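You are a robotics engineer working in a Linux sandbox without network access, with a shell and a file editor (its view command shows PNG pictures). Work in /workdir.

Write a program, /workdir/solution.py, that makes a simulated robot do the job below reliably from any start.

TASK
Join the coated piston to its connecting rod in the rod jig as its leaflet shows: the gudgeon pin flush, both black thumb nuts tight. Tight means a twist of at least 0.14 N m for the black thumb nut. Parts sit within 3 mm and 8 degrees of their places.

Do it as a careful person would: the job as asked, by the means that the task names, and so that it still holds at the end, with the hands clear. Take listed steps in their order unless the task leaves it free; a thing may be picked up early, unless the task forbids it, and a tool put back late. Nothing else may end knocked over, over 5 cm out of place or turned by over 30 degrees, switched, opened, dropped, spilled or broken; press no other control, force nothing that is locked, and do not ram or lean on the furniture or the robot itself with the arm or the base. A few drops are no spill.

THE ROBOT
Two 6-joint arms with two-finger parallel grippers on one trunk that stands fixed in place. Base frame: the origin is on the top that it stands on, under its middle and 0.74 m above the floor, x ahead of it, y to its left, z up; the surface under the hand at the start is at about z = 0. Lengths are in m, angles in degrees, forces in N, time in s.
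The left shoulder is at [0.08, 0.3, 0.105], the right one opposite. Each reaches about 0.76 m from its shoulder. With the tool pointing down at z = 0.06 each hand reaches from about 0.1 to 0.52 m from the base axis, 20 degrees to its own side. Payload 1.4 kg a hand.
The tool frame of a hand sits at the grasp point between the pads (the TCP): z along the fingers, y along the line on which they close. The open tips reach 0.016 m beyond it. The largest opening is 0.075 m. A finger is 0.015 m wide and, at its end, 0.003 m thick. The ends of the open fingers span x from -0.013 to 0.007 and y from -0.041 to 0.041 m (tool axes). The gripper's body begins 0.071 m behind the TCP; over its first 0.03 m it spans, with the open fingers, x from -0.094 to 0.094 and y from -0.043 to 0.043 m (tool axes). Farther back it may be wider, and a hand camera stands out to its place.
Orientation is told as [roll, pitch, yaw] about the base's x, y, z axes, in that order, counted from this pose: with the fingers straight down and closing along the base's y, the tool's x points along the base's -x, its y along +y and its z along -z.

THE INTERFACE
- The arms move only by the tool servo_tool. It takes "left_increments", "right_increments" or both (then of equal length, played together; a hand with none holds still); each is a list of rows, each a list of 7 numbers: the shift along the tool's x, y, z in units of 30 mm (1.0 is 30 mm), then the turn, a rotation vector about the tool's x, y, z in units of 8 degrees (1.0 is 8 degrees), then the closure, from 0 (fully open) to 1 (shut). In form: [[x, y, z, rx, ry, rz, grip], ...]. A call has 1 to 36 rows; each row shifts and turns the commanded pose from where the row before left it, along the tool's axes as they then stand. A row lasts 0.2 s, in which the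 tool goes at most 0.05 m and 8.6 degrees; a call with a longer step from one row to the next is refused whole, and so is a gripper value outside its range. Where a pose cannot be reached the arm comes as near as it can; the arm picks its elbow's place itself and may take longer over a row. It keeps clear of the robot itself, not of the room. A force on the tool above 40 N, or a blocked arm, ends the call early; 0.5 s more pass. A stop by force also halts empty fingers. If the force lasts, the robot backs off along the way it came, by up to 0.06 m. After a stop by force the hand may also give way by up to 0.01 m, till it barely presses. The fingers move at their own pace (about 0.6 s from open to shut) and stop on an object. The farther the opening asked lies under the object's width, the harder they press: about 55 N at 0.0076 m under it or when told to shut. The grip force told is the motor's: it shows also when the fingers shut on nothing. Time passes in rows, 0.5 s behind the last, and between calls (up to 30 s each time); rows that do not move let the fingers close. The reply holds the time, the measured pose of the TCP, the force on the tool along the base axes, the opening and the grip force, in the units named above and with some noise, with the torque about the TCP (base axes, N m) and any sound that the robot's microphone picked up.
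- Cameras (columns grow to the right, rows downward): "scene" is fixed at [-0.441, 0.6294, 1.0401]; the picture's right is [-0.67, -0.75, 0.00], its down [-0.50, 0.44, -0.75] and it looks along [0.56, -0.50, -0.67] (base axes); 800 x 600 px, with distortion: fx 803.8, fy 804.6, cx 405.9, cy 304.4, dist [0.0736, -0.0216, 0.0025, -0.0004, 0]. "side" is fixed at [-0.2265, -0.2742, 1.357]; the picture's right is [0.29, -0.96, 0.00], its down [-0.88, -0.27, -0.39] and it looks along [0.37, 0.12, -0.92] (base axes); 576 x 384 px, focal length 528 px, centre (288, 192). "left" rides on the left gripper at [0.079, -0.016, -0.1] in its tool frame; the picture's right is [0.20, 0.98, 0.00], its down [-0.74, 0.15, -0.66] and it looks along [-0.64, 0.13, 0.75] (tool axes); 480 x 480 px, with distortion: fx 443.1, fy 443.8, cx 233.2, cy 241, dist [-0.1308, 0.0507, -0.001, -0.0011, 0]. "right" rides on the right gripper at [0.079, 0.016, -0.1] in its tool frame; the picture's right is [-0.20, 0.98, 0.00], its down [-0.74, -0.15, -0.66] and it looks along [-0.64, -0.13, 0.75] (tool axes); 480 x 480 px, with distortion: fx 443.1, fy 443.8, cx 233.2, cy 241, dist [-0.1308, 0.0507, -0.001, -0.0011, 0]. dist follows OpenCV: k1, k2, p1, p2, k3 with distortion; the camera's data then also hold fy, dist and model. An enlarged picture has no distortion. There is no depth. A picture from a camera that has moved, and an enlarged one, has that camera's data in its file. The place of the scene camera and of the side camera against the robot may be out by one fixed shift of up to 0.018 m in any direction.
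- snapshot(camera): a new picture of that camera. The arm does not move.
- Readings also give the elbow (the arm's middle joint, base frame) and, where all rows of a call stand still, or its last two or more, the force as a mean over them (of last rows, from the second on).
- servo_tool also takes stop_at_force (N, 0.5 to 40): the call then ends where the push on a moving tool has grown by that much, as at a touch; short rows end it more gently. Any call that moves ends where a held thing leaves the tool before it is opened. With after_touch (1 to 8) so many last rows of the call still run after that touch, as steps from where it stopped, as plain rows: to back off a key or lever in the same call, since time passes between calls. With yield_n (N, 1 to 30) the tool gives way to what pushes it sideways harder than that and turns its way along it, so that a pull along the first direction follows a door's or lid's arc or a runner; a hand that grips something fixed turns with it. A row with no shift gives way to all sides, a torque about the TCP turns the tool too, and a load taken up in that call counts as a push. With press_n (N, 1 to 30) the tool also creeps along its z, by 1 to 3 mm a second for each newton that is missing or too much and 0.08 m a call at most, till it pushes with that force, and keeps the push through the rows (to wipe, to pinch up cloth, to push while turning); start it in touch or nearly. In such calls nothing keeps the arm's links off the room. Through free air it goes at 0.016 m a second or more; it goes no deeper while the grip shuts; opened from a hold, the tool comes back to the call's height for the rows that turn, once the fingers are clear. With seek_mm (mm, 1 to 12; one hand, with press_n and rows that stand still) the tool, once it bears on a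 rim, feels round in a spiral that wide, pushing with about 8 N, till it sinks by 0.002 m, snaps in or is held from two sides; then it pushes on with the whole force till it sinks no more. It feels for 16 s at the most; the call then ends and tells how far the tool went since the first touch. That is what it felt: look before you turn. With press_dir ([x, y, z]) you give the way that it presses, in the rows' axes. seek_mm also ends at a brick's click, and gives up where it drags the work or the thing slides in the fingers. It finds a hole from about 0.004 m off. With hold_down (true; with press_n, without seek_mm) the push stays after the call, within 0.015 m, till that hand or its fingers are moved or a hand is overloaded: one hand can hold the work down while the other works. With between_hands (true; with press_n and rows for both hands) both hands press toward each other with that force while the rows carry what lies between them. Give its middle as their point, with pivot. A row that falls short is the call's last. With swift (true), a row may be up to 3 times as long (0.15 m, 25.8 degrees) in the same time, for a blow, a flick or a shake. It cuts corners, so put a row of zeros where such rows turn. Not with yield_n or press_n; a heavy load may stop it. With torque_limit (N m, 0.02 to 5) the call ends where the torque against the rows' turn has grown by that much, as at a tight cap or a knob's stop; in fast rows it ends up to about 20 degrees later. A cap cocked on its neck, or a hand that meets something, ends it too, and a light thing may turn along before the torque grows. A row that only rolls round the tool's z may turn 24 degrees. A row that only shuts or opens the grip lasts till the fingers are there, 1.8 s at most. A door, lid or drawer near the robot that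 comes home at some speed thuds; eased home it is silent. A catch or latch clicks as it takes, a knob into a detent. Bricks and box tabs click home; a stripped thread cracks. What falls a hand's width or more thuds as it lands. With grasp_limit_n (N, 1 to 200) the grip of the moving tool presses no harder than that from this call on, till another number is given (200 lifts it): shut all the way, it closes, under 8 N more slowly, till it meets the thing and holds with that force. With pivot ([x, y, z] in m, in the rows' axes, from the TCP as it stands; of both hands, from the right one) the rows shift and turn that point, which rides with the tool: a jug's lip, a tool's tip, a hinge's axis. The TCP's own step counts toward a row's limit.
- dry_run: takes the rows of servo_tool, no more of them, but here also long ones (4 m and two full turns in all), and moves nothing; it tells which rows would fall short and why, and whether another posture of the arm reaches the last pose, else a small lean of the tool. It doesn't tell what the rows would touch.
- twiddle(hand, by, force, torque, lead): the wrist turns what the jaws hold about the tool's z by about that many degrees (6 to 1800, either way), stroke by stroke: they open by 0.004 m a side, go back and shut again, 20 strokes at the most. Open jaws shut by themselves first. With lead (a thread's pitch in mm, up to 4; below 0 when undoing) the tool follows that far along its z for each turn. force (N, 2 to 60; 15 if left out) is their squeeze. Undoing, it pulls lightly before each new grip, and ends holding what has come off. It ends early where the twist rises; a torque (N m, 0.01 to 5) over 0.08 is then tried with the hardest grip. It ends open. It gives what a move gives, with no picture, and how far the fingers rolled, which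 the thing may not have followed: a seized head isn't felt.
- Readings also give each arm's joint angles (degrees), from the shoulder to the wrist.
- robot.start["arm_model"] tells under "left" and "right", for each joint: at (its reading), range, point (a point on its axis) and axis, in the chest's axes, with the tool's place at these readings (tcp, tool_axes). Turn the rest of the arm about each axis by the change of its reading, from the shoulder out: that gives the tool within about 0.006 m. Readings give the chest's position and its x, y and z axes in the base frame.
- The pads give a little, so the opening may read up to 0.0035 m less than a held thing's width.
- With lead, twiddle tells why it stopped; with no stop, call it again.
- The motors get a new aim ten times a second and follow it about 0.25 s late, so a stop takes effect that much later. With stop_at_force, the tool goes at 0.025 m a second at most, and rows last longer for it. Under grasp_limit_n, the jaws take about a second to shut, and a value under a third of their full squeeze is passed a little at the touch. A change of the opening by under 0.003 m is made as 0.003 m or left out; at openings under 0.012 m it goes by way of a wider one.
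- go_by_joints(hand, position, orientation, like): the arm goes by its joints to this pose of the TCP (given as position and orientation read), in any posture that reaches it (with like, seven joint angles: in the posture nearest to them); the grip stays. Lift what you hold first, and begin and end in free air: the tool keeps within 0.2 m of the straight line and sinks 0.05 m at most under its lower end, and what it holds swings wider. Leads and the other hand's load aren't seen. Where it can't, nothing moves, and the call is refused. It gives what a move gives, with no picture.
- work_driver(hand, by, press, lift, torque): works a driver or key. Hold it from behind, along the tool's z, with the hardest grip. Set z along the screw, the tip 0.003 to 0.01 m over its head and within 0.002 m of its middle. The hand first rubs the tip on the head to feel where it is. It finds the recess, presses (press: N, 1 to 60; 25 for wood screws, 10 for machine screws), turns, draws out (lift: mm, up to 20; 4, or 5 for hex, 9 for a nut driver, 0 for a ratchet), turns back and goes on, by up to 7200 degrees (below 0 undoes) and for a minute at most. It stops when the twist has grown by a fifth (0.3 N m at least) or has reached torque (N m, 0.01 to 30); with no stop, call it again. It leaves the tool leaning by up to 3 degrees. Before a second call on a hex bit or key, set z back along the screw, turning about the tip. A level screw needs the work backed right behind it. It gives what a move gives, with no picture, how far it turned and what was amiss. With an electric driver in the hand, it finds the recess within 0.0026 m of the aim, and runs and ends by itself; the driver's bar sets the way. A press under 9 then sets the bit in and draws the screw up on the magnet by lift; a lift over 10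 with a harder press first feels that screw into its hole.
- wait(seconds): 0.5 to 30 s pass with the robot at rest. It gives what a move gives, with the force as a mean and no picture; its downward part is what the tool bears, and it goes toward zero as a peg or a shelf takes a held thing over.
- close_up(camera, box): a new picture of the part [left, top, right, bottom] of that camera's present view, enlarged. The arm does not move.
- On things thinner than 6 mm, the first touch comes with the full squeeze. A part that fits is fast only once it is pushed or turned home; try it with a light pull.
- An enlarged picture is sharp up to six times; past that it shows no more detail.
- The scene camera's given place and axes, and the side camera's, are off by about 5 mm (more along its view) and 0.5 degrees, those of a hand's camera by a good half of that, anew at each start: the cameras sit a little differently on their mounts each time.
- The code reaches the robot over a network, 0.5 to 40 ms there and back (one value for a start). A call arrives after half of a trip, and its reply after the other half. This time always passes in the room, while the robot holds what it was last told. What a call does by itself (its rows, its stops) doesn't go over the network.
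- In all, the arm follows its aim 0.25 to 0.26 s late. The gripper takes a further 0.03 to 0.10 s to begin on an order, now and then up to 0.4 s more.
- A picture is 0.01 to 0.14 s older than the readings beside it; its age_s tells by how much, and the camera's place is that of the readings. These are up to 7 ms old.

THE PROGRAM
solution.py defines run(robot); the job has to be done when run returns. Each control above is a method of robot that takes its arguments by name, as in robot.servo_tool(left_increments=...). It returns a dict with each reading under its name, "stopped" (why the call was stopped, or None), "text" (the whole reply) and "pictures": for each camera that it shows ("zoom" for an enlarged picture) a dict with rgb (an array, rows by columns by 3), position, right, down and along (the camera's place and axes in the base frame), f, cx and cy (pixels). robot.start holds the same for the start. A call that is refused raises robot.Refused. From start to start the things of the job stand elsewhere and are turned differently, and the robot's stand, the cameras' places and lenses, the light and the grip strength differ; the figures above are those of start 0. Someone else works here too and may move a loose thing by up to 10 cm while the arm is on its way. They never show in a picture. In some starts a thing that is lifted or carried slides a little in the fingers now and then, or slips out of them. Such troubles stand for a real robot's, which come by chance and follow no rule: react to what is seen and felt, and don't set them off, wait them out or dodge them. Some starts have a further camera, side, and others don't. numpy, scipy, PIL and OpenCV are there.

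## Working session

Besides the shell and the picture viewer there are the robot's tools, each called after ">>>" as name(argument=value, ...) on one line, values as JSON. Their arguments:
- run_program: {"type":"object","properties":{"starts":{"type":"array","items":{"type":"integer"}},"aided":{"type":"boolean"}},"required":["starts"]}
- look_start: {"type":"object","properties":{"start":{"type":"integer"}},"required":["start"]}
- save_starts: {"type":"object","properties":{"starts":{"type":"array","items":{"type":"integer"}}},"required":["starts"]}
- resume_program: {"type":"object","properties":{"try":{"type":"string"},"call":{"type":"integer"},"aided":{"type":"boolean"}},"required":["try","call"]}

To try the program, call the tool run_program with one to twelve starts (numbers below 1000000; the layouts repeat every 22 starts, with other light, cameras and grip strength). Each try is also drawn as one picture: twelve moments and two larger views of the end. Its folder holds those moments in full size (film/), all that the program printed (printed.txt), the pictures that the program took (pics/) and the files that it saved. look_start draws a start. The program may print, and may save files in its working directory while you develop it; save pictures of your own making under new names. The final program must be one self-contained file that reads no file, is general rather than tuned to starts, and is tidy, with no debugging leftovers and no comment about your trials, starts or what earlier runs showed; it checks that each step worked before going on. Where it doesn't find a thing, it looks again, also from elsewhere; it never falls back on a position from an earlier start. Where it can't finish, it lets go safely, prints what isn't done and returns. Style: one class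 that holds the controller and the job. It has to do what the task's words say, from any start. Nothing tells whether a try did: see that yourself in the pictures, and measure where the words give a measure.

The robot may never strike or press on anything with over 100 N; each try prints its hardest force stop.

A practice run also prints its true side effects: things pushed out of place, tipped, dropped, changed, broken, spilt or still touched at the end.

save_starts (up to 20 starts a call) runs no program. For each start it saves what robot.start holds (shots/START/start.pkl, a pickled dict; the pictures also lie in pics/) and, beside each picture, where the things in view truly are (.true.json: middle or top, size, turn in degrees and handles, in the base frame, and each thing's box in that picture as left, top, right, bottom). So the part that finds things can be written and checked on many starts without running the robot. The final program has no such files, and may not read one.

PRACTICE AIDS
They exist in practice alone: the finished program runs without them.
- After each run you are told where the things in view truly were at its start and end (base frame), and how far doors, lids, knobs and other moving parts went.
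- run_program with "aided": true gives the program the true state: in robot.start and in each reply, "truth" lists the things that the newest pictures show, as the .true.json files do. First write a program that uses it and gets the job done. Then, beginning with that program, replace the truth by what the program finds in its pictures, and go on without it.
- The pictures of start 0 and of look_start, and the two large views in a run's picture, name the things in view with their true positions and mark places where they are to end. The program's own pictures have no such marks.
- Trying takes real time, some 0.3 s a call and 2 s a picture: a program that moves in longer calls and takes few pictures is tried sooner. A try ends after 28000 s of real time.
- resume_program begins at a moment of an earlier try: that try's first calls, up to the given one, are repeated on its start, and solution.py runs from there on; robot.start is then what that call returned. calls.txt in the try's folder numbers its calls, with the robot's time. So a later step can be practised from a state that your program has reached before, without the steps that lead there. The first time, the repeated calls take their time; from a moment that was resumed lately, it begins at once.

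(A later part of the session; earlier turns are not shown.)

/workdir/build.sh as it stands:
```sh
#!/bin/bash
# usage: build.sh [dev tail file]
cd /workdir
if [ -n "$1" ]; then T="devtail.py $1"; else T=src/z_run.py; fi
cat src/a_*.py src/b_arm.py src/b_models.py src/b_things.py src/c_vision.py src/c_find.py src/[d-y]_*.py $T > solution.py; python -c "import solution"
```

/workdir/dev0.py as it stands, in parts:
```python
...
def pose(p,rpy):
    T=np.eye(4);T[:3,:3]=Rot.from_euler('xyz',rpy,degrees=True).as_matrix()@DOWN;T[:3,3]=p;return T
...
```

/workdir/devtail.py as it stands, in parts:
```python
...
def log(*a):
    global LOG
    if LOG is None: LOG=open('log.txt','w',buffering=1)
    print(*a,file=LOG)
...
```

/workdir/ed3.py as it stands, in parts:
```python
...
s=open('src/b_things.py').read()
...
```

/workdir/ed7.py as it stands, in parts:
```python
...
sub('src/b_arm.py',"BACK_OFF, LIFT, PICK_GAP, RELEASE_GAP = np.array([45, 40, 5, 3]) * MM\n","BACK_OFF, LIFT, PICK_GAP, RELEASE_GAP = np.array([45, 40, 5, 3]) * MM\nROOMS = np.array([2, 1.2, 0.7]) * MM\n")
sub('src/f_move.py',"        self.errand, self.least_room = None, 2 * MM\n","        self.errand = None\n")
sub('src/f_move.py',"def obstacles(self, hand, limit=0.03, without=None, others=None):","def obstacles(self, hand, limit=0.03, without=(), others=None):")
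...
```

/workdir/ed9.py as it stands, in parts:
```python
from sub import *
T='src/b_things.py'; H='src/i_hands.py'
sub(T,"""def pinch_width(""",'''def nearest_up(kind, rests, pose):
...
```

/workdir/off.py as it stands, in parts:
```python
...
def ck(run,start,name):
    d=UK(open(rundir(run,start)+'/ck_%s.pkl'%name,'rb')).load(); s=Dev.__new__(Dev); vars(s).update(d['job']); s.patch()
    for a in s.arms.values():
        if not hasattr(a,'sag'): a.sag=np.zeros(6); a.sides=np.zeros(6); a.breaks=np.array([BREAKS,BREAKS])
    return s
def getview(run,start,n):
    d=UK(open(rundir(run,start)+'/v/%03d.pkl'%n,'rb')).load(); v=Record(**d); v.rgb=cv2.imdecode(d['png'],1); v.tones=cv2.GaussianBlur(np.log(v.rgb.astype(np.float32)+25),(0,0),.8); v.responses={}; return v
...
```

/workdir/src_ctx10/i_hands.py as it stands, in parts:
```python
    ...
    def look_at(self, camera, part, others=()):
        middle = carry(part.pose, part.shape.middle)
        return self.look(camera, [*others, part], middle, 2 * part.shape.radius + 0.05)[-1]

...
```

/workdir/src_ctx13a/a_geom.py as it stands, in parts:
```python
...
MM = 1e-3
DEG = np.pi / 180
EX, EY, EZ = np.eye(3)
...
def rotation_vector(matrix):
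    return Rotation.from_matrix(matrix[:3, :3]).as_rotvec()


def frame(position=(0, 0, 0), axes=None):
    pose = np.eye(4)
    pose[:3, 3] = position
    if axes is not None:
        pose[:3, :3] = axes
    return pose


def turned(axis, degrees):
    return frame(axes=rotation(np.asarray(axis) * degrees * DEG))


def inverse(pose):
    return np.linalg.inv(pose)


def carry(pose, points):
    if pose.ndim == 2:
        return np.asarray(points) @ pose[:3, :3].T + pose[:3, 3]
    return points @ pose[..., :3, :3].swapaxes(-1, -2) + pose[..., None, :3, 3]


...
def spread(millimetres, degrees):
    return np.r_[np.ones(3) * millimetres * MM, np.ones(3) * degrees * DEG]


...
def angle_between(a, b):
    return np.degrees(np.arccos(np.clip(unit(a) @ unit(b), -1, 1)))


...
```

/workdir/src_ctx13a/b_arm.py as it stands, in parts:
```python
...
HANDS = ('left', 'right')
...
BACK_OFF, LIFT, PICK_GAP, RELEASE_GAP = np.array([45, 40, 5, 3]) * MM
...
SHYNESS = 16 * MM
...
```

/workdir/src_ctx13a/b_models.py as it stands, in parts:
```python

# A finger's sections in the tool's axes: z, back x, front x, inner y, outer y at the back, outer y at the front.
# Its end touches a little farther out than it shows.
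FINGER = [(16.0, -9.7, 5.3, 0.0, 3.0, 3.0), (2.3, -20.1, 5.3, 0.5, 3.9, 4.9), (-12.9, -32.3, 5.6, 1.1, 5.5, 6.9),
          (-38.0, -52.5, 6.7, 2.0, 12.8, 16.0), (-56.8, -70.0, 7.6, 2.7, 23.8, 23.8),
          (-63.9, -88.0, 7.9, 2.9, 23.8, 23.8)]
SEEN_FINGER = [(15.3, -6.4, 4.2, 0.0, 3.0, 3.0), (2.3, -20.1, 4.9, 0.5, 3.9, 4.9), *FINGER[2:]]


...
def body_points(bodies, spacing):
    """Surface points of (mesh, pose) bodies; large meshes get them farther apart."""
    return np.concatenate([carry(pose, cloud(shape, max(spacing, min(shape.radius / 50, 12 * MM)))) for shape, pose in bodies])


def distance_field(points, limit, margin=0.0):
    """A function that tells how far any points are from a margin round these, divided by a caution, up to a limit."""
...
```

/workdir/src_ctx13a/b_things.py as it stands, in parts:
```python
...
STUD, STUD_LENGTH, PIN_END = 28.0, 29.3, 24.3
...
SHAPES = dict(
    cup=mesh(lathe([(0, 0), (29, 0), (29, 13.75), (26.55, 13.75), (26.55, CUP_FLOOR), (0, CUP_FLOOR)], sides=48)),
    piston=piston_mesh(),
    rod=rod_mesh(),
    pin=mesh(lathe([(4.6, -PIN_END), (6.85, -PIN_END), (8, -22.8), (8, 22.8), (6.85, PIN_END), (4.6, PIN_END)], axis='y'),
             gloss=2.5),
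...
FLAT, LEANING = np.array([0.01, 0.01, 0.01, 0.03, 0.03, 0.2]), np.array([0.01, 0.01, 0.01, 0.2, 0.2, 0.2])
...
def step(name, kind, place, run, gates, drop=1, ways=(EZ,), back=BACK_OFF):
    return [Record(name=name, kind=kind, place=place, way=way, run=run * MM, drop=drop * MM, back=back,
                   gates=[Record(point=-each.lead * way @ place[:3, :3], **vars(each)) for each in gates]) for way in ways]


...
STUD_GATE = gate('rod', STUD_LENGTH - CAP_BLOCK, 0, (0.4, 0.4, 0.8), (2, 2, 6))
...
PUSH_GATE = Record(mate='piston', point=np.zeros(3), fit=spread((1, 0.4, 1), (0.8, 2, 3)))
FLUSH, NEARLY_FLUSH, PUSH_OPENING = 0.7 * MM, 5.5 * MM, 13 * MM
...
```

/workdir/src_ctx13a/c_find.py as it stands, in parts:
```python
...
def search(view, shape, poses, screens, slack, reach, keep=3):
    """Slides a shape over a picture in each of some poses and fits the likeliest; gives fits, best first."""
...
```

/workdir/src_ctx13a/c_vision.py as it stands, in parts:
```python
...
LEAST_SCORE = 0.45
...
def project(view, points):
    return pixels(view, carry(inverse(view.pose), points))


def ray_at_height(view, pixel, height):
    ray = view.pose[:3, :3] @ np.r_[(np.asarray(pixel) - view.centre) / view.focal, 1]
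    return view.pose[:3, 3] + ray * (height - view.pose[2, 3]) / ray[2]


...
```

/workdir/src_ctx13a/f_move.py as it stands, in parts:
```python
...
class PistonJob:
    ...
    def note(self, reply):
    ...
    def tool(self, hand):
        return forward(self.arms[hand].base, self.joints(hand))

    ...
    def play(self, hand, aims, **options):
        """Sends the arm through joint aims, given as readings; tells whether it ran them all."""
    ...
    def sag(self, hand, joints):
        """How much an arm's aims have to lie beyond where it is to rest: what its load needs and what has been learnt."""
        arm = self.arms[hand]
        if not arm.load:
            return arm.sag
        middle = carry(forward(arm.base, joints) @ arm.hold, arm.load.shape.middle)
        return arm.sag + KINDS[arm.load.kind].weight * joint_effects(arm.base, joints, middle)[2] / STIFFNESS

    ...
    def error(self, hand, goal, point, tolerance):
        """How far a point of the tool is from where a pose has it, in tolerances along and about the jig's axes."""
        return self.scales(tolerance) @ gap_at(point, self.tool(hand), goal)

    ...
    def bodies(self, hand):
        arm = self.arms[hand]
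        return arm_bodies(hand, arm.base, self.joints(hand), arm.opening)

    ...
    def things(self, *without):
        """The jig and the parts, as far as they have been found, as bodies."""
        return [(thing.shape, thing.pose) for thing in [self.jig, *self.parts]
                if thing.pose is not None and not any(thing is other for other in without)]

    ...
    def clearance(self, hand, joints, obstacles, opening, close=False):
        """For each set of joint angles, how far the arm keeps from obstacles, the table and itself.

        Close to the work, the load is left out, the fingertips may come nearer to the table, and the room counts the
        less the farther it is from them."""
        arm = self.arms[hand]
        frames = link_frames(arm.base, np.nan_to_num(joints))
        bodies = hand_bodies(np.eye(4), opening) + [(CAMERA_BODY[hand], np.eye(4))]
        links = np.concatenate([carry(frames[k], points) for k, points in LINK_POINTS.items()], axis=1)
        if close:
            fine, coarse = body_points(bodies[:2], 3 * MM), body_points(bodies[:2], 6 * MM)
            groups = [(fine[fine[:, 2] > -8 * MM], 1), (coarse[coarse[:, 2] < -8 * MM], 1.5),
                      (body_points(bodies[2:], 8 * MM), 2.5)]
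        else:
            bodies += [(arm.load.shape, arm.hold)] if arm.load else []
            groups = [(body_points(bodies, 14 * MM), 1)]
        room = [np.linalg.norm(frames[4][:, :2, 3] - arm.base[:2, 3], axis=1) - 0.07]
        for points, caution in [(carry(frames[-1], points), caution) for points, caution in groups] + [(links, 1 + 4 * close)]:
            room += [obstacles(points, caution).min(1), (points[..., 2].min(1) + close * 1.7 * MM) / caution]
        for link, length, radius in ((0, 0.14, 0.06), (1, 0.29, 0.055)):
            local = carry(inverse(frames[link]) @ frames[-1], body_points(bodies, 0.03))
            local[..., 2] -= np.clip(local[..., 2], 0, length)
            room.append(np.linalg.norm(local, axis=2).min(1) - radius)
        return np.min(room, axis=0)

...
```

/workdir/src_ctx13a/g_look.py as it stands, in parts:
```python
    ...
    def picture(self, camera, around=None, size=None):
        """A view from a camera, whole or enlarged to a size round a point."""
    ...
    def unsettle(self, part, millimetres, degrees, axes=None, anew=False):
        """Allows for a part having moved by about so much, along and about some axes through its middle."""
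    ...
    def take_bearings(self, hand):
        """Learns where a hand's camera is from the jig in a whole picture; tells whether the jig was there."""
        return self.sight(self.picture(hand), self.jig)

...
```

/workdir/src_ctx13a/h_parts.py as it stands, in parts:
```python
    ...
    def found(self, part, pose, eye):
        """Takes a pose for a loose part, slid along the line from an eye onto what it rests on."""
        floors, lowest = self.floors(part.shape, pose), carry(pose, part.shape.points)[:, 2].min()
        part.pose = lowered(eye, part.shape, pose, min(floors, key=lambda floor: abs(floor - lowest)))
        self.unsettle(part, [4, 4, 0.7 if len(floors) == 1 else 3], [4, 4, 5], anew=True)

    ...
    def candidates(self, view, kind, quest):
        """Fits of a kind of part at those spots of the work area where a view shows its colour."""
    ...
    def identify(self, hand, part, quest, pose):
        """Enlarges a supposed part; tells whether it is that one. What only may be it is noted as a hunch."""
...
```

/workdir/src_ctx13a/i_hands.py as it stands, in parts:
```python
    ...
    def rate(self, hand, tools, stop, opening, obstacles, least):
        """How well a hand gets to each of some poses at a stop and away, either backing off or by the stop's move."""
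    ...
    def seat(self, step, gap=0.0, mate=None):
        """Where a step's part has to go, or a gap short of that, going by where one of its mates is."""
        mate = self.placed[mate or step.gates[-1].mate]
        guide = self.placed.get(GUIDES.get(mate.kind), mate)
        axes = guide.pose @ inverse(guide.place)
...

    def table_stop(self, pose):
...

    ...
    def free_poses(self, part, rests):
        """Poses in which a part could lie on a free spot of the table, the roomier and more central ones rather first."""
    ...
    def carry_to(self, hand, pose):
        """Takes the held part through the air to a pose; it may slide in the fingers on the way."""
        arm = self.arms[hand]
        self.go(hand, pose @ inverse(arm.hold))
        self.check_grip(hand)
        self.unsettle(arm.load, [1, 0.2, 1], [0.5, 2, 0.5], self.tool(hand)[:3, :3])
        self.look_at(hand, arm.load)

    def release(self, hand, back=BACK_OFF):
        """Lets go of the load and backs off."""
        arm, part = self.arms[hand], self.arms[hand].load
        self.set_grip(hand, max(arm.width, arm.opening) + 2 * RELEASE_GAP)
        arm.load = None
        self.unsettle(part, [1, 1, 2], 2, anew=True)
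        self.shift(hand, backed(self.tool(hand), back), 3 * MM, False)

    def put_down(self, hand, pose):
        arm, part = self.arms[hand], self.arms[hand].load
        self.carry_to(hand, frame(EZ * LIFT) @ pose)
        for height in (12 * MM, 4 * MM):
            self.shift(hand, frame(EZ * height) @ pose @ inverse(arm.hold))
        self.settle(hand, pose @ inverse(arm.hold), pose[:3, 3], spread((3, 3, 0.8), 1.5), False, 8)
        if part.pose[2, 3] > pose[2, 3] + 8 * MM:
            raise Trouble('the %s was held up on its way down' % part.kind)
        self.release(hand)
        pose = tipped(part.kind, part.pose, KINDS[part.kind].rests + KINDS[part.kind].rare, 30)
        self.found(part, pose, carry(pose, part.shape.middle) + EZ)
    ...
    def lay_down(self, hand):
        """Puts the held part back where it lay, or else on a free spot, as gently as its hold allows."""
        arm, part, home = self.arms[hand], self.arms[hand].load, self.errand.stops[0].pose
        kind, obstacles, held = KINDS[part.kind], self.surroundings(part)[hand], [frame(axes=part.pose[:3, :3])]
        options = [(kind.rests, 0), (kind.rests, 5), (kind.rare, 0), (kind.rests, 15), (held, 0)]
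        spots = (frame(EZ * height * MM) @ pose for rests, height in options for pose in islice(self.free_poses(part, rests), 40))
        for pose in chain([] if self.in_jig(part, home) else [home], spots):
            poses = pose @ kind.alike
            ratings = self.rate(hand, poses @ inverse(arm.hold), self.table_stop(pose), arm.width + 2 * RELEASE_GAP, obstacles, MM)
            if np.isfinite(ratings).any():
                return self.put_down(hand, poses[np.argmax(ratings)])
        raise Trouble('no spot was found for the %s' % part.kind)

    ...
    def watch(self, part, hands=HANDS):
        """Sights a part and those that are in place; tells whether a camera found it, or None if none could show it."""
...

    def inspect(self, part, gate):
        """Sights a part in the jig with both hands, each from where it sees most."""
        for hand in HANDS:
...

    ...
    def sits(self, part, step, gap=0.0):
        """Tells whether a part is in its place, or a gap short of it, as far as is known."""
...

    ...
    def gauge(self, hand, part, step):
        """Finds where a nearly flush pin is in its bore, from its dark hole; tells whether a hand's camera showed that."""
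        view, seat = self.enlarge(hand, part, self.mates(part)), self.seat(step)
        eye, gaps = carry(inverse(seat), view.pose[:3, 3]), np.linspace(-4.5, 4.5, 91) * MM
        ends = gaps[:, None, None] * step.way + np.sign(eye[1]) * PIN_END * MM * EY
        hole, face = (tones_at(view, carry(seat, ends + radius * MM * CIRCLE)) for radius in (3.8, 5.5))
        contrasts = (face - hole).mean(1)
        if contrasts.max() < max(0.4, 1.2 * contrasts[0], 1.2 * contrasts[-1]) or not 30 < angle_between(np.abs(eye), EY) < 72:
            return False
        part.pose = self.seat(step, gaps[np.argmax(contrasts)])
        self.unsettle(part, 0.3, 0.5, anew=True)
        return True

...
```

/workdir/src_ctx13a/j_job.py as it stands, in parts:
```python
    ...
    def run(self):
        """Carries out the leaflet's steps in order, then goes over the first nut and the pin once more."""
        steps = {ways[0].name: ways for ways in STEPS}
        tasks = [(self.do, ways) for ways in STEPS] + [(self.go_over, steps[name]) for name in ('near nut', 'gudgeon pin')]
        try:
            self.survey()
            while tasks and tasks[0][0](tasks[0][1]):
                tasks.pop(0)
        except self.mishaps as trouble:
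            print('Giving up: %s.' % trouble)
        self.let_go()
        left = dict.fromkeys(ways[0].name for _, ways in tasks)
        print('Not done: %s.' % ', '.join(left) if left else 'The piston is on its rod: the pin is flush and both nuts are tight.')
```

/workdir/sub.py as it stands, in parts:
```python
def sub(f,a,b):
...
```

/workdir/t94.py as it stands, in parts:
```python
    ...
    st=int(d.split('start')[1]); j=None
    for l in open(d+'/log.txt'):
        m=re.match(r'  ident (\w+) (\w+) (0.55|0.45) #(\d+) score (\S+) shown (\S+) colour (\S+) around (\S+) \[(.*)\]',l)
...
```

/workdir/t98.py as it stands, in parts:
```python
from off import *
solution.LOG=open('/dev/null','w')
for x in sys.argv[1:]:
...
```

```bash
cd /workdir && python - <<'E'
from sub import *
sub('src/b_models.py',"""# A finger's sections in the tool's axes: z, back x, front x, inner y, outer y at the back, outer y at the front.
# Its end touches a little farther out than it shows.
FINGER = [(16.0, -9.7, 5.3, 0.0, 3.0, 3.0), (2.3, -20.1, 5.3, 0.5, 3.9, 4.9), (-12.9, -32.3, 5.6, 1.1, 5.5, 6.9),
          (-38.0, -52.5, 6.7, 2.0, 12.8, 16.0), (-56.8, -70.0, 7.6, 2.7, 23.8, 23.8),
          (-63.9, -88.0, 7.9, 2.9, 23.8, 23.8)]
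SEEN_FINGER = [(15.3, -6.4, 4.2, 0.0, 3.0, 3.0), (2.3, -20.1, 4.9, 0.5, 3.9, 4.9), *FINGER[2:]]
""","""# A finger's sections in the tool's axes: z, back x, front x, inner y, outer y at the back, outer y at the front.
# Its end and its inner face touch a little farther out than they show.
SEEN_FINGER = [(15.3, -6.4, 4.2, 0.0, 3.0, 3.0), (2.3, -20.1, 4.9, 0.5, 3.9, 4.9), (-12.9, -32.3, 5.6, 1.1, 5.5, 6.9),
               (-38.0, -52.5, 6.7, 2.0, 12.8, 16.0), (-56.8, -70.0, 7.6, 2.7, 23.8, 23.8),
               (-63.9, -88.0, 7.9, 2.9, 23.8, 23.8)]
FINGER = [(16.0, -9.7, 5.3, 0.0, 3.0, 3.0)] + [(z, back, max(front, 5.3), 0.0, *outer) for z, back, front, _, *outer in SEEN_FINGER[1:]]
""")
sub('src/f_move.py',"""            fine, coarse = body_points(bodies[:2], 3 * MM), body_points(bodies[:2], 6 * MM)
            groups = [(fine[fine[:, 2] > -8 * MM], 1), (coarse[coarse[:, 2] < -8 * MM], 1.5),""","""            fine, coarse = body_points(bodies[:2], 3 * MM), body_points(bodies[:2], 4.5 * MM)
            groups = [(fine[fine[:, 2] > -8 * MM], 1), (coarse[coarse[:, 2] < -8 * MM], 1.6),""")
sub('src/i_hands.py',"""        self.unsettle(arm.load, [1, 0.2, 1], [0.5, 2, 0.5], self.tool(hand)[:3, :3])
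        self.look_at(hand, arm.load)
""","""        self.unsettle(arm.load, [1, 0.2, 1], [0.5, 2, 0.5], self.tool(hand)[:3, :3])
        if self.look_at(hand, arm.load) is False and self.find_load(hand):
            self.take_bearings(hand)
            self.look_at(hand, arm.load)

    def find_load(self, hand):
        \"\"\"Looks for the held part farther off, where it may have slid and swung to; tells whether it was there.\"\"\"
        arm, part, tips = self.arms[hand], self.arms[hand].load, self.tool(hand) @ frame(EZ * FINGER[0][0] * MM)
        view, held = self.picture(hand, carry(part.pose, part.shape.middle), 2 * part.shape.radius + 0.07), inverse(tips) @ part.pose
        slides = [frame((x * MM, 0, z * MM)) @ turned(EY, angle) for x, z, angle in product((-8, 0, 8), (0, 8, 16, 24), (-15, 0, 15))]
        best = search(view, part.shape, tips @ slides @ held, self.things(part), LEANING, 5 * MM, 6)[0]
        slide = inverse(tips) @ best.pose @ inverse(held)
        if best.score < LEAST_SCORE + 0.1 or angle_between(slide[:3, 1], EY) > 8:
            return False
        middle, turn = carry(held, part.shape.middle), turned(EY, rotation_vector(slide)[1] / DEG)
        slide = frame((carry(slide, middle) - carry(turn, middle)) * [1, 0, 1]) @ turn
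        arm.hold = inverse(self.tool(hand)) @ tips @ slide @ held
        self.note(self.readings)
        self.unsettle(part, [2, 0.5, 2], [1, 4, 1], self.tool(hand)[:3, :3], anew=True)
        return True
""")
E
./build.sh dev8.py; cat > t102.py <<'E'
from off import *
import re
solution.LOG=open('/dev/null','w')
cases=[]
for d in sorted(glob.glob('runs/02[89]_start*')+glob.glob('runs/032_start*')):
    L=open(d+'/log.txt').read().split('\n'); run,st=int(d[5:8]),int(d.split('start')[1])
    for i,l in enumerate(L):
        if l.startswith('PICK'): kind=l.split()[1]; hand=[w for w in l.split() if w in HANDS][0]
        if re.match(r'  grip \w+ 0.0 ->',l) and 'STROKE' not in ''.join(L[max(0,i-400):i]).split('PICK')[-1]:
            looks=[x for x in L[i+1:i+5] if x.startswith('  #') and x.split()[1]==hand[0]][:2]
            for k,x in enumerate(looks):
                if '!'+kind[:3] in x: cases.append((run,st,int(x.split()[0][1:]),kind,hand,k,x[x.index('!'+kind[:3]):]))
print(len(cases))
for run,st,n,kind,hand,k,m in cases:
    j=ck(run,st,'survey'); v=getview(run,st,n); sh=SHAPES[kind]; arm=j.arms[hand]
    T=v.pose@inverse(arm.mount); P=min([p for s,p in v.things if s is sh],key=lambda p:np.linalg.norm(p[:3,3]-T[:3,3]))
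    part=[p for p in j.parts if p.kind==kind][0]; part.pose=P; arm.load=part; arm.hold=h0=inverse(T)@P
    j.tool=lambda h:T; j.picture=lambda *a:v; j.things=lambda *a:[x for x in v.things if x[1] is not P]; j.note=lambda r:0; j.readings=None
    S=[]; f0=solution.search
    def spy(*a): r=f0(*a); S.append(r[0]); return r
    solution.search=spy; t=time.time(); r=j.find_load(hand); solution.search=f0
    print(run,st,n,kind,k,m,'->',r,'%.2f'%S[0].score,((carry(arm.hold,sh.middle)-carry(h0,sh.middle))*1e3).round(1),(rotation_vector(arm.hold@inverse(h0))/DEG).round(0),'%.1fs'%(time.time()-t),flush=True)
E
timeout 550 python t102.py
```

```text
1
32 32 303 spool 1 !spo* 38/252 8.5 -> True 0.65 [ 9.  0. 23.] [-0.  3. -0.] 0.2s
```

```bash
cd /workdir && ./build.sh && awk 'length>128{print FILENAME": "FNR": "length}' src/*.py; grep -n -i -E "run 0|start [0-9]|trial|debug|TODO|earlier|open\(|pickle|print\(" solution.py; sed -n 1,32p solution.py; python - <<'E'
import ast,re
src=open('solution.py').read(); tree=ast.parse(src)
names=[]
for n in ast.walk(tree):
    if isinstance(n,(ast.FunctionDef,ast.ClassDef)): names.append(n.name)
for n in tree.body:
    if isinstance(n,ast.Assign):
        for t in n.targets: names+= [x.id for x in ast.walk(t) if isinstance(x,ast.Name)]
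    if isinstance(n,(ast.Import,ast.ImportFrom)): names+=[(a.asname or a.name) for a in n.names]
print('unused',[x for x in set(names) if len(re.findall(r'\b'+x+r'\b',src))<2])
print(len(src.split('\n')))
E
```

```text
src/b_models.py: 8: 136
src/b_things.py: 84: 131
src/b_things.py: 249: 130
src/g_look.py: 178: 133
src/i_hands.py: 16: 137
src/i_hands.py: 228: 133
src/i_hands.py: 229: 134
src/i_hands.py: 268: 130
src/i_hands.py: 271: 131
src/i_hands.py: 437: 131
src/i_hands.py: 500: 129
src/i_hands.py: 544: 130
src/j_job.py: 29: 131
2477:                print('At the %s: %s.' % (ways[0].name, trouble))
2493:                print('In letting go: %s.' % trouble)
2504:            print('Giving up: %s.' % trouble)
2507:        print('Not done: %s.' % ', '.join(left) if left else 'The piston is on its rod: the pin is flush and both nuts are tight.')
from contextlib import suppress
from functools import cache
from itertools import chain, islice, product
from types import SimpleNamespace as Record

import cv2
import numpy as np
from scipy.linalg import block_diag
from scipy.ndimage import maximum_filter
from scipy.sparse.csgraph import dijkstra
from scipy.spatial import ConvexHull, cKDTree
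from scipy.spatial.transform import Rotation

MM = 1e-3
DEG = np.pi / 180
EX, EY, EZ = np.eye(3)
DOWN = np.diag([-1.0, 1.0, -1.0])
FINE_WEIGHTS = np.array([1, 1, 1, 0.03, 0.03, 0.03])


# ---------------------------------------------------------------- poses

def rotation(vector):
    return cv2.Rodrigues(np.asarray(vector, float))[0]


def rotation_vector(matrix):
    return Rotation.from_matrix(matrix[:3, :3]).as_rotvec()


def frame(position=(0, 0, 0), axes=None):
    pose = np.eye(4)
unused ['__init__']
2512
```

```bash
cd /workdir && python - <<'E'
from sub import *
sub('src/a_geom.py',"from contextlib import suppress\n",'''"""Joins the coated piston to its connecting rod in the rod jig, in the leaflet's order.

Everything is found by fitting the edges of small meshes to the pictures. One Kalman filter keeps the parts' poses and
the arms' and cameras' errors, and learns from each sighting. One hand carries a part while the other one's camera
watches it from the side, and short pulses bring the soft joints to rest within the fit's play. After a mishap the
hands are emptied, the part is looked for again and the step begins afresh.
"""
from contextlib import suppress
''')
sub('src/b_models.py',"FINGER = [(16.0, -9.7, 5.3, 0.0, 3.0, 3.0)] + [(z, back, max(front, 5.3), 0.0, *outer) for z, back, front, _, *outer in SEEN_FINGER[1:]]",
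"FINGER = [(16.0, -9.7, 5.3, 0.0, 3.0, 3.0),\n          *((z, back, max(front, 5.3), 0.0, *outer) for z, back, front, _, *outer in SEEN_FINGER[1:])]")
sub('src/i_hands.py',"""        view, held = self.picture(hand, carry(part.pose, part.shape.middle), 2 * part.shape.radius + 0.07), inverse(tips) @ part.pose
        slides = [frame((x * MM, 0, z * MM)) @ turned(EY, angle) for x, z, angle in product((-8, 0, 8), (0, 8, 16, 24), (-15, 0, 15))]
""","""        view = self.picture(hand, carry(part.pose, part.shape.middle), 2 * part.shape.radius + 0.07)
        held, shifts = inverse(tips) @ part.pose, np.array(list(product((-8, 0, 8), [0], (0, 8, 16, 24)))) * MM
        slides = [frame(shift) @ turned(EY, angle) for shift, angle in product(shifts, (-15, 0, 15))]
""")
E
awk 'length>125{print FILENAME":"FNR": "$0}' src/*.py | cut -c1-175
```

```text
src/a_geom.py:189:     return Record(gloss=gloss, points=points, faces=faces, normals=normals, areas=areas, edges=edges[keep], sides=sides[keep],
src/b_arm.py:35: ARM_DOUBT = np.r_[np.array([2, 1, 1, 4, 1.5, 1.5]) * DEG, [0.25 * DEG] * 6, 0.02, 0.02, 0.001, [0.4 * MM] * 3, [0.3 * DEG] * 3]
src/b_models.py:55:     return np.concatenate([carry(pose, cloud(shape, max(spacing, min(shape.radius / 50, 12 * MM)))) for shape, pose in bodies])
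src/b_things.py:84:     piston=Record(colour='grey', alike=TWO_WAYS, rests=[UPRIGHT], rare=[OVERTURNED, *ON_SKIRT], slack=FLAT, weight=1.2, squeeze=50,
src/b_things.py:97:     cap=Record(colour='grey', alike=TWO_WAYS, rests=[UPRIGHT], rare=[OVERTURNED, ON_FACE], slack=FLAT, weight=1.1, squeeze=35,
src/b_things.py:249:         found.append((frame((0, PIN_END * MM - y.min(), -z[y < y.min() + 0.3 * MM].mean())) @ tool, PUSH_OPENING, 6 - slant / 30))
src/f_move.py:100:         """Follows a row of joint angles, leading each joint by its friction and a push; in free air it learns how they sag."""
src/f_move.py:207:         """The distance field of what a hand has to keep from; others stand for the other arm. The robot shies from itself."""
src/f_move.py:211:         fields = distance_field(body_points(things, 2 * MM), limit), distance_field(body_points(robot, 10 * MM), limit, SHYNESS)
src/f_move.py:231:         for points, caution in [(carry(frames[-1], points), caution) for points, caution in groups] + [(links, 1 + 4 * close)]:
src/g_look.py:178:         return frame(ray_at_height(view, project(view, fits[0].pose[:3, 3]), 0)) @ turned(EZ, rotation_vector(fits[0].pose)[2] / DEG)
src/g_look.py:272:         cells = carry(self.jig.pose, [(x, y, 0) for x in np.arange(-0.23, 0.27, 0.035) for y in np.arange(-0.32, 0.32, 0.035)])
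src/h_parts.py:97:             if any(self.identify(view.camera, part, quest, each.pose) for each in self.candidates(view, part.kind, quest)[:2]):
src/i_hands.py:16:         ways = [tools] + [way for share in (1, 0.5, 0.2) for way in (frame(share * stop.move) @ tools, backed(tools, share * stop.back))]
src/i_hands.py:269:         spots = (frame(EZ * height * MM) @ pose for rests, height in options for pose in islice(self.free_poses(part, rests), 40))
src/i_hands.py:272:             ratings = self.rate(hand, poses @ inverse(arm.hold), self.table_stop(pose), arm.width + 2 * RELEASE_GAP, obstacles, MM)
src/i_hands.py:438:         if not (self.watch(part) and self.sits(part, step)) and not (self.inspect(part, step.gates[-1]) and self.sits(part, step)):
src/i_hands.py:451:         end, screens = seat[:3, 3] + 26 * MM * outward, worker[0] + [(each.shape, each.pose) for each in self.placed.values()]
src/i_hands.py:468:         if contrasts.max() < max(0.4, 1.2 * contrasts[0], 1.2 * contrasts[-1]) or not 30 < angle_between(np.abs(eye), EY) < 72:
src/i_hands.py:501:             astray = np.linalg.norm(self.error(hand, self.seat(step, level) @ stance, part.pose[:3, 3], 4 * PUSH_GATE.fit)) > 1.5
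src/i_hands.py:545:         """The hand with the longest stroke for a nut on its stud, and the tool's poses along it in the axes of the nut's seat."""
src/i_hands.py:651:             return gap < STUD_GATE.contact and np.linalg.norm(part.pose[:3, 3] - self.seat(step, max(gap, 0))[:3, 3]) < 4 * MM
src/j_job.py:29:         print('Not done: %s.' % ', '.join(left) if left else 'The piston is on its rod: the pin is flush and both nuts are tight.')
```

```bash
cd /workdir && python - <<'E'
from sub import *
sub('src/a_geom.py',"areas=areas, edges=edges[keep], sides=sides[keep],\n","areas=areas, edges=edges[keep],\n                  sides=sides[keep],\n")
sub('src/b_arm.py',"0.02, 0.02, 0.001, [0.4 * MM] * 3, [0.3 * DEG] * 3]","0.02, 0.02, 0.001,\n                  [0.4 * MM] * 3, [0.3 * DEG] * 3]")
sub('src/b_models.py',"max(spacing, min(shape.radius / 50, 12 * MM)))) for shape, pose in bodies])","max(spacing, min(shape.radius / 50, 12 * MM))))\n                           for shape, pose in bodies])")
sub('src/b_things.py',"slack=FLAT, weight=1.2, squeeze=50,\n                  play=","slack=FLAT, weight=1.2,\n                  squeeze=50, play=")
sub('src/b_things.py',"slack=FLAT, weight=1.1, squeeze=35,\n               play=spread((0.7, 1.2, 0.5), (1.5, 0.8, 1.5)), grips=","slack=FLAT, weight=1.1,\n               squeeze=35, play=spread((0.7, 1.2, 0.5), (1.5, 0.8, 1.5)),\n               grips=")
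sub('src/b_things.py',"        found.append((frame((0, PIN_END * MM - y.min(), -z[y < y.min() + 0.3 * MM].mean())) @ tool, PUSH_OPENING, 6 - slant / 30))",
"        touching = frame((0, PIN_END * MM - y.min(), -z[y < y.min() + 0.3 * MM].mean()))\n        found.append((touching @ tool, PUSH_OPENING, 6 - slant / 30))")
sub('src/f_move.py',"Follows a row of joint angles, leading each joint by its friction and a push; in free air it learns how they sag.","Follows a row of joint angles, leading each joint by its friction and a push; in free air it learns their sag.")
sub('src/f_move.py',"The distance field of what a hand has to keep from; others stand for the other arm. The robot shies from itself.","The distance field of what a hand keeps from; others stand for the other arm. The robot shies from itself.")
sub('src/f_move.py',"        fields = distance_field(body_points(things, 2 * MM), limit), distance_field(body_points(robot, 10 * MM), limit, SHYNESS)","        fields = (distance_field(body_points(things, 2 * MM), limit),\n                  distance_field(body_points(robot, 10 * MM), limit, SHYNESS))")
sub('src/f_move.py',"        for points, caution in [(carry(frames[-1], points), caution) for points, caution in groups] + [(links, 1 + 4 * close)]:","        groups = [(carry(frames[-1], points), caution) for points, caution in groups]\n        for points, caution in groups + [(links, 1 + 4 * close)]:")
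sub('src/g_look.py',"        return frame(ray_at_height(view, project(view, fits[0].pose[:3, 3]), 0)) @ turned(EZ, rotation_vector(fits[0].pose)[2] / DEG)","        spot, yaw = ray_at_height(view, project(view, fits[0].pose[:3, 3]), 0), rotation_vector(fits[0].pose)[2]\n        return frame(spot) @ turned(EZ, yaw / DEG)")
sub('src/g_look.py',"[(x, y, 0) for x in np.arange(-0.23, 0.27, 0.035) for y in np.arange(-0.32, 0.32, 0.035)])","list(product(np.arange(-0.23, 0.27, 0.035), np.arange(-0.32, 0.32, 0.035), [0])))")
sub('src/h_parts.py',"            if any(self.identify(view.camera, part, quest, each.pose) for each in self.candidates(view, part.kind, quest)[:2]):","            likeliest = self.candidates(view, part.kind, quest)[:2]\n            if any(self.identify(view.camera, part, quest, each.pose) for each in likeliest):")
f='src/i_hands.py'
sub(f,"for share in (1, 0.5, 0.2) for way in (frame(share","for share in (1, 0.5, 0.2)\n                          for way in (frame(share")
sub(f,"@ pose for rests, height in options for pose in islice(self.free_poses(part, rests), 40))","@ pose for rests, height in options\n                 for pose in islice(self.free_poses(part, rests), 40))")
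sub(f,"            poses = pose @ kind.alike\n            ratings = self.rate(hand, poses @ inverse(arm.hold), self.table_stop(pose), arm.width + 2 * RELEASE_GAP, obstacles, MM)","            poses, opening = pose @ kind.alike, arm.width + 2 * RELEASE_GAP\n            ratings = self.rate(hand, poses @ inverse(arm.hold), self.table_stop(pose), opening, obstacles, MM)")
sub(f,"        if not (self.watch(part) and self.sits(part, step)) and not (self.inspect(part, step.gates[-1]) and self.sits(part, step)):","        seen = self.watch(part) and self.sits(part, step)\n        if not seen and not (self.inspect(part, step.gates[-1]) and self.sits(part, step)):")
sub(f,"        end, screens = seat[:3, 3] + 26 * MM * outward, worker[0] + [(each.shape, each.pose) for each in self.placed.values()]","        end = seat[:3, 3] + 26 * MM * outward\n        screens = worker[0] + [(each.shape, each.pose) for each in self.placed.values()]")
sub(f,"        contrasts = (face - hole).mean(1)\n        if contrasts.max() < max(0.4, 1.2 * contrasts[0], 1.2 * contrasts[-1]) or not 30 < angle_between(np.abs(eye), EY) < 72:","        contrasts, slant = (face - hole).mean(1), angle_between(np.abs(eye), EY)\n        if contrasts.max() < max(0.4, 1.2 * contrasts[0], 1.2 * contrasts[-1]) or not 30 < slant < 72:")
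sub(f,"            astray = np.linalg.norm(self.error(hand, self.seat(step, level) @ stance, part.pose[:3, 3], 4 * PUSH_GATE.fit)) > 1.5\n            if gap < FLUSH / 2 or level < -3 * MM or astray:","            astray = self.error(hand, self.seat(step, level) @ stance, part.pose[:3, 3], 4 * PUSH_GATE.fit)\n            if gap < FLUSH / 2 or level < -3 * MM or np.linalg.norm(astray) > 1.5:")
sub(f,"The hand with the longest stroke for a nut on its stud, and the tool's poses along it in the axes of the nut's seat.","The hand with the longest stroke for a nut on its stud, and the tool's poses along it in its seat's axes.")
sub(f,"            return gap < STUD_GATE.contact and np.linalg.norm(part.pose[:3, 3] - self.seat(step, max(gap, 0))[:3, 3]) < 4 * MM","            aside = np.linalg.norm(part.pose[:3, 3] - self.seat(step, max(gap, 0))[:3, 3])\n            return gap < STUD_GATE.contact and aside < 4 * MM")
sub('src/j_job.py',"""        left = dict.fromkeys(ways[0].name for _, ways in tasks)
        print('Not done: %s.' % ', '.join(left) if left else 'The piston is on its rod: the pin is flush and both nuts are tight.')""","""        left = ', '.join(dict.fromkeys(ways[0].name for _, ways in tasks))
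        print('Not done: %s.' % left if left else 'The piston is on its rod: the pin is flush and both nuts are tight.')""")
E
awk 'length>125{print FILENAME":"FNR": "$0}' src/*.py | cut -c1-175; sed -n 186,195p src/a_geom.py; ./build.sh dev8.py; (timeout 500 python t43.py 32:24 32:34 32:38 > o43a.txt 2>&1 &) ; timeout 500 python t43.py 32:23 32:35 32:41 > o43b.txt 2>&1; sleep 20; cat o43a.txt o43b.txt
```

```text
    bend = np.sum(normals[sides[:, 0]] * normals[sides[:, 1]], axis=1)
    keep = bend < np.cos(1 * DEG)
    low, high = points.min(0), points.max(0)
    return Record(gloss=gloss, points=points, faces=faces, normals=normals, areas=areas, edges=edges[keep],
                  sides=sides[keep],
                  crease=bend[keep] < np.cos(32 * DEG), middle=(low + high) / 2, clouds={},
                  radius=np.linalg.norm(points - (low + high) / 2, axis=1).max())


def surface_points(shape, spacing):
32:24 cup r17, piston r19, rod~ r17, rod l17, pin r18, push l9, push r9, shell r17, spool r22, shell r12, cap r20, nut r18, nut r18 52s
32:34 cup r17, piston r19, rod l16, pin r16, push l9, push r9, shell r18, spool r20, shell r12, cap r19, nut r18, nut r16 46s
32:38 cup r17, piston r19, rod~ r17, rod l17, pin r19, push l9, push r9, shell r17, spool r22, shell r14, cap r19, nut r18, nut r18 44s
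32:23 cup r17, piston~ l22, piston r19, rod~ l18, rod l17, pin r18, push l9, push r9, shell r19, spool r21, shell r14, cap l12, nut r18, nut r16 52s
32:35 cup r17, piston l19, rod~ l18, rod l17, pin r17, push l9, push r9, shell r19, spool r21, shell r13, cap r19, nut r17, nut r14 48s
32:41 shell~ r20, cup r17, piston r19, rod l17, pin r18, push l9, push r9, shell r19, spool r21, shell r14, cap r19, nut r18, nut r18 67s
```

```bash
cd /workdir && python - <<'E'
from sub import *
sub('src/a_geom.py',"""                  sides=sides[keep],
                  crease=bend""","""                  sides=sides[keep], crease=bend""")
E
./build.sh dev8.py; rm -rf src_ctx13a; cp -r src src_ctx13a; df -h /workdir | tail -1
```

```text
/dev/vda        252G   15G   67G  18% /
```

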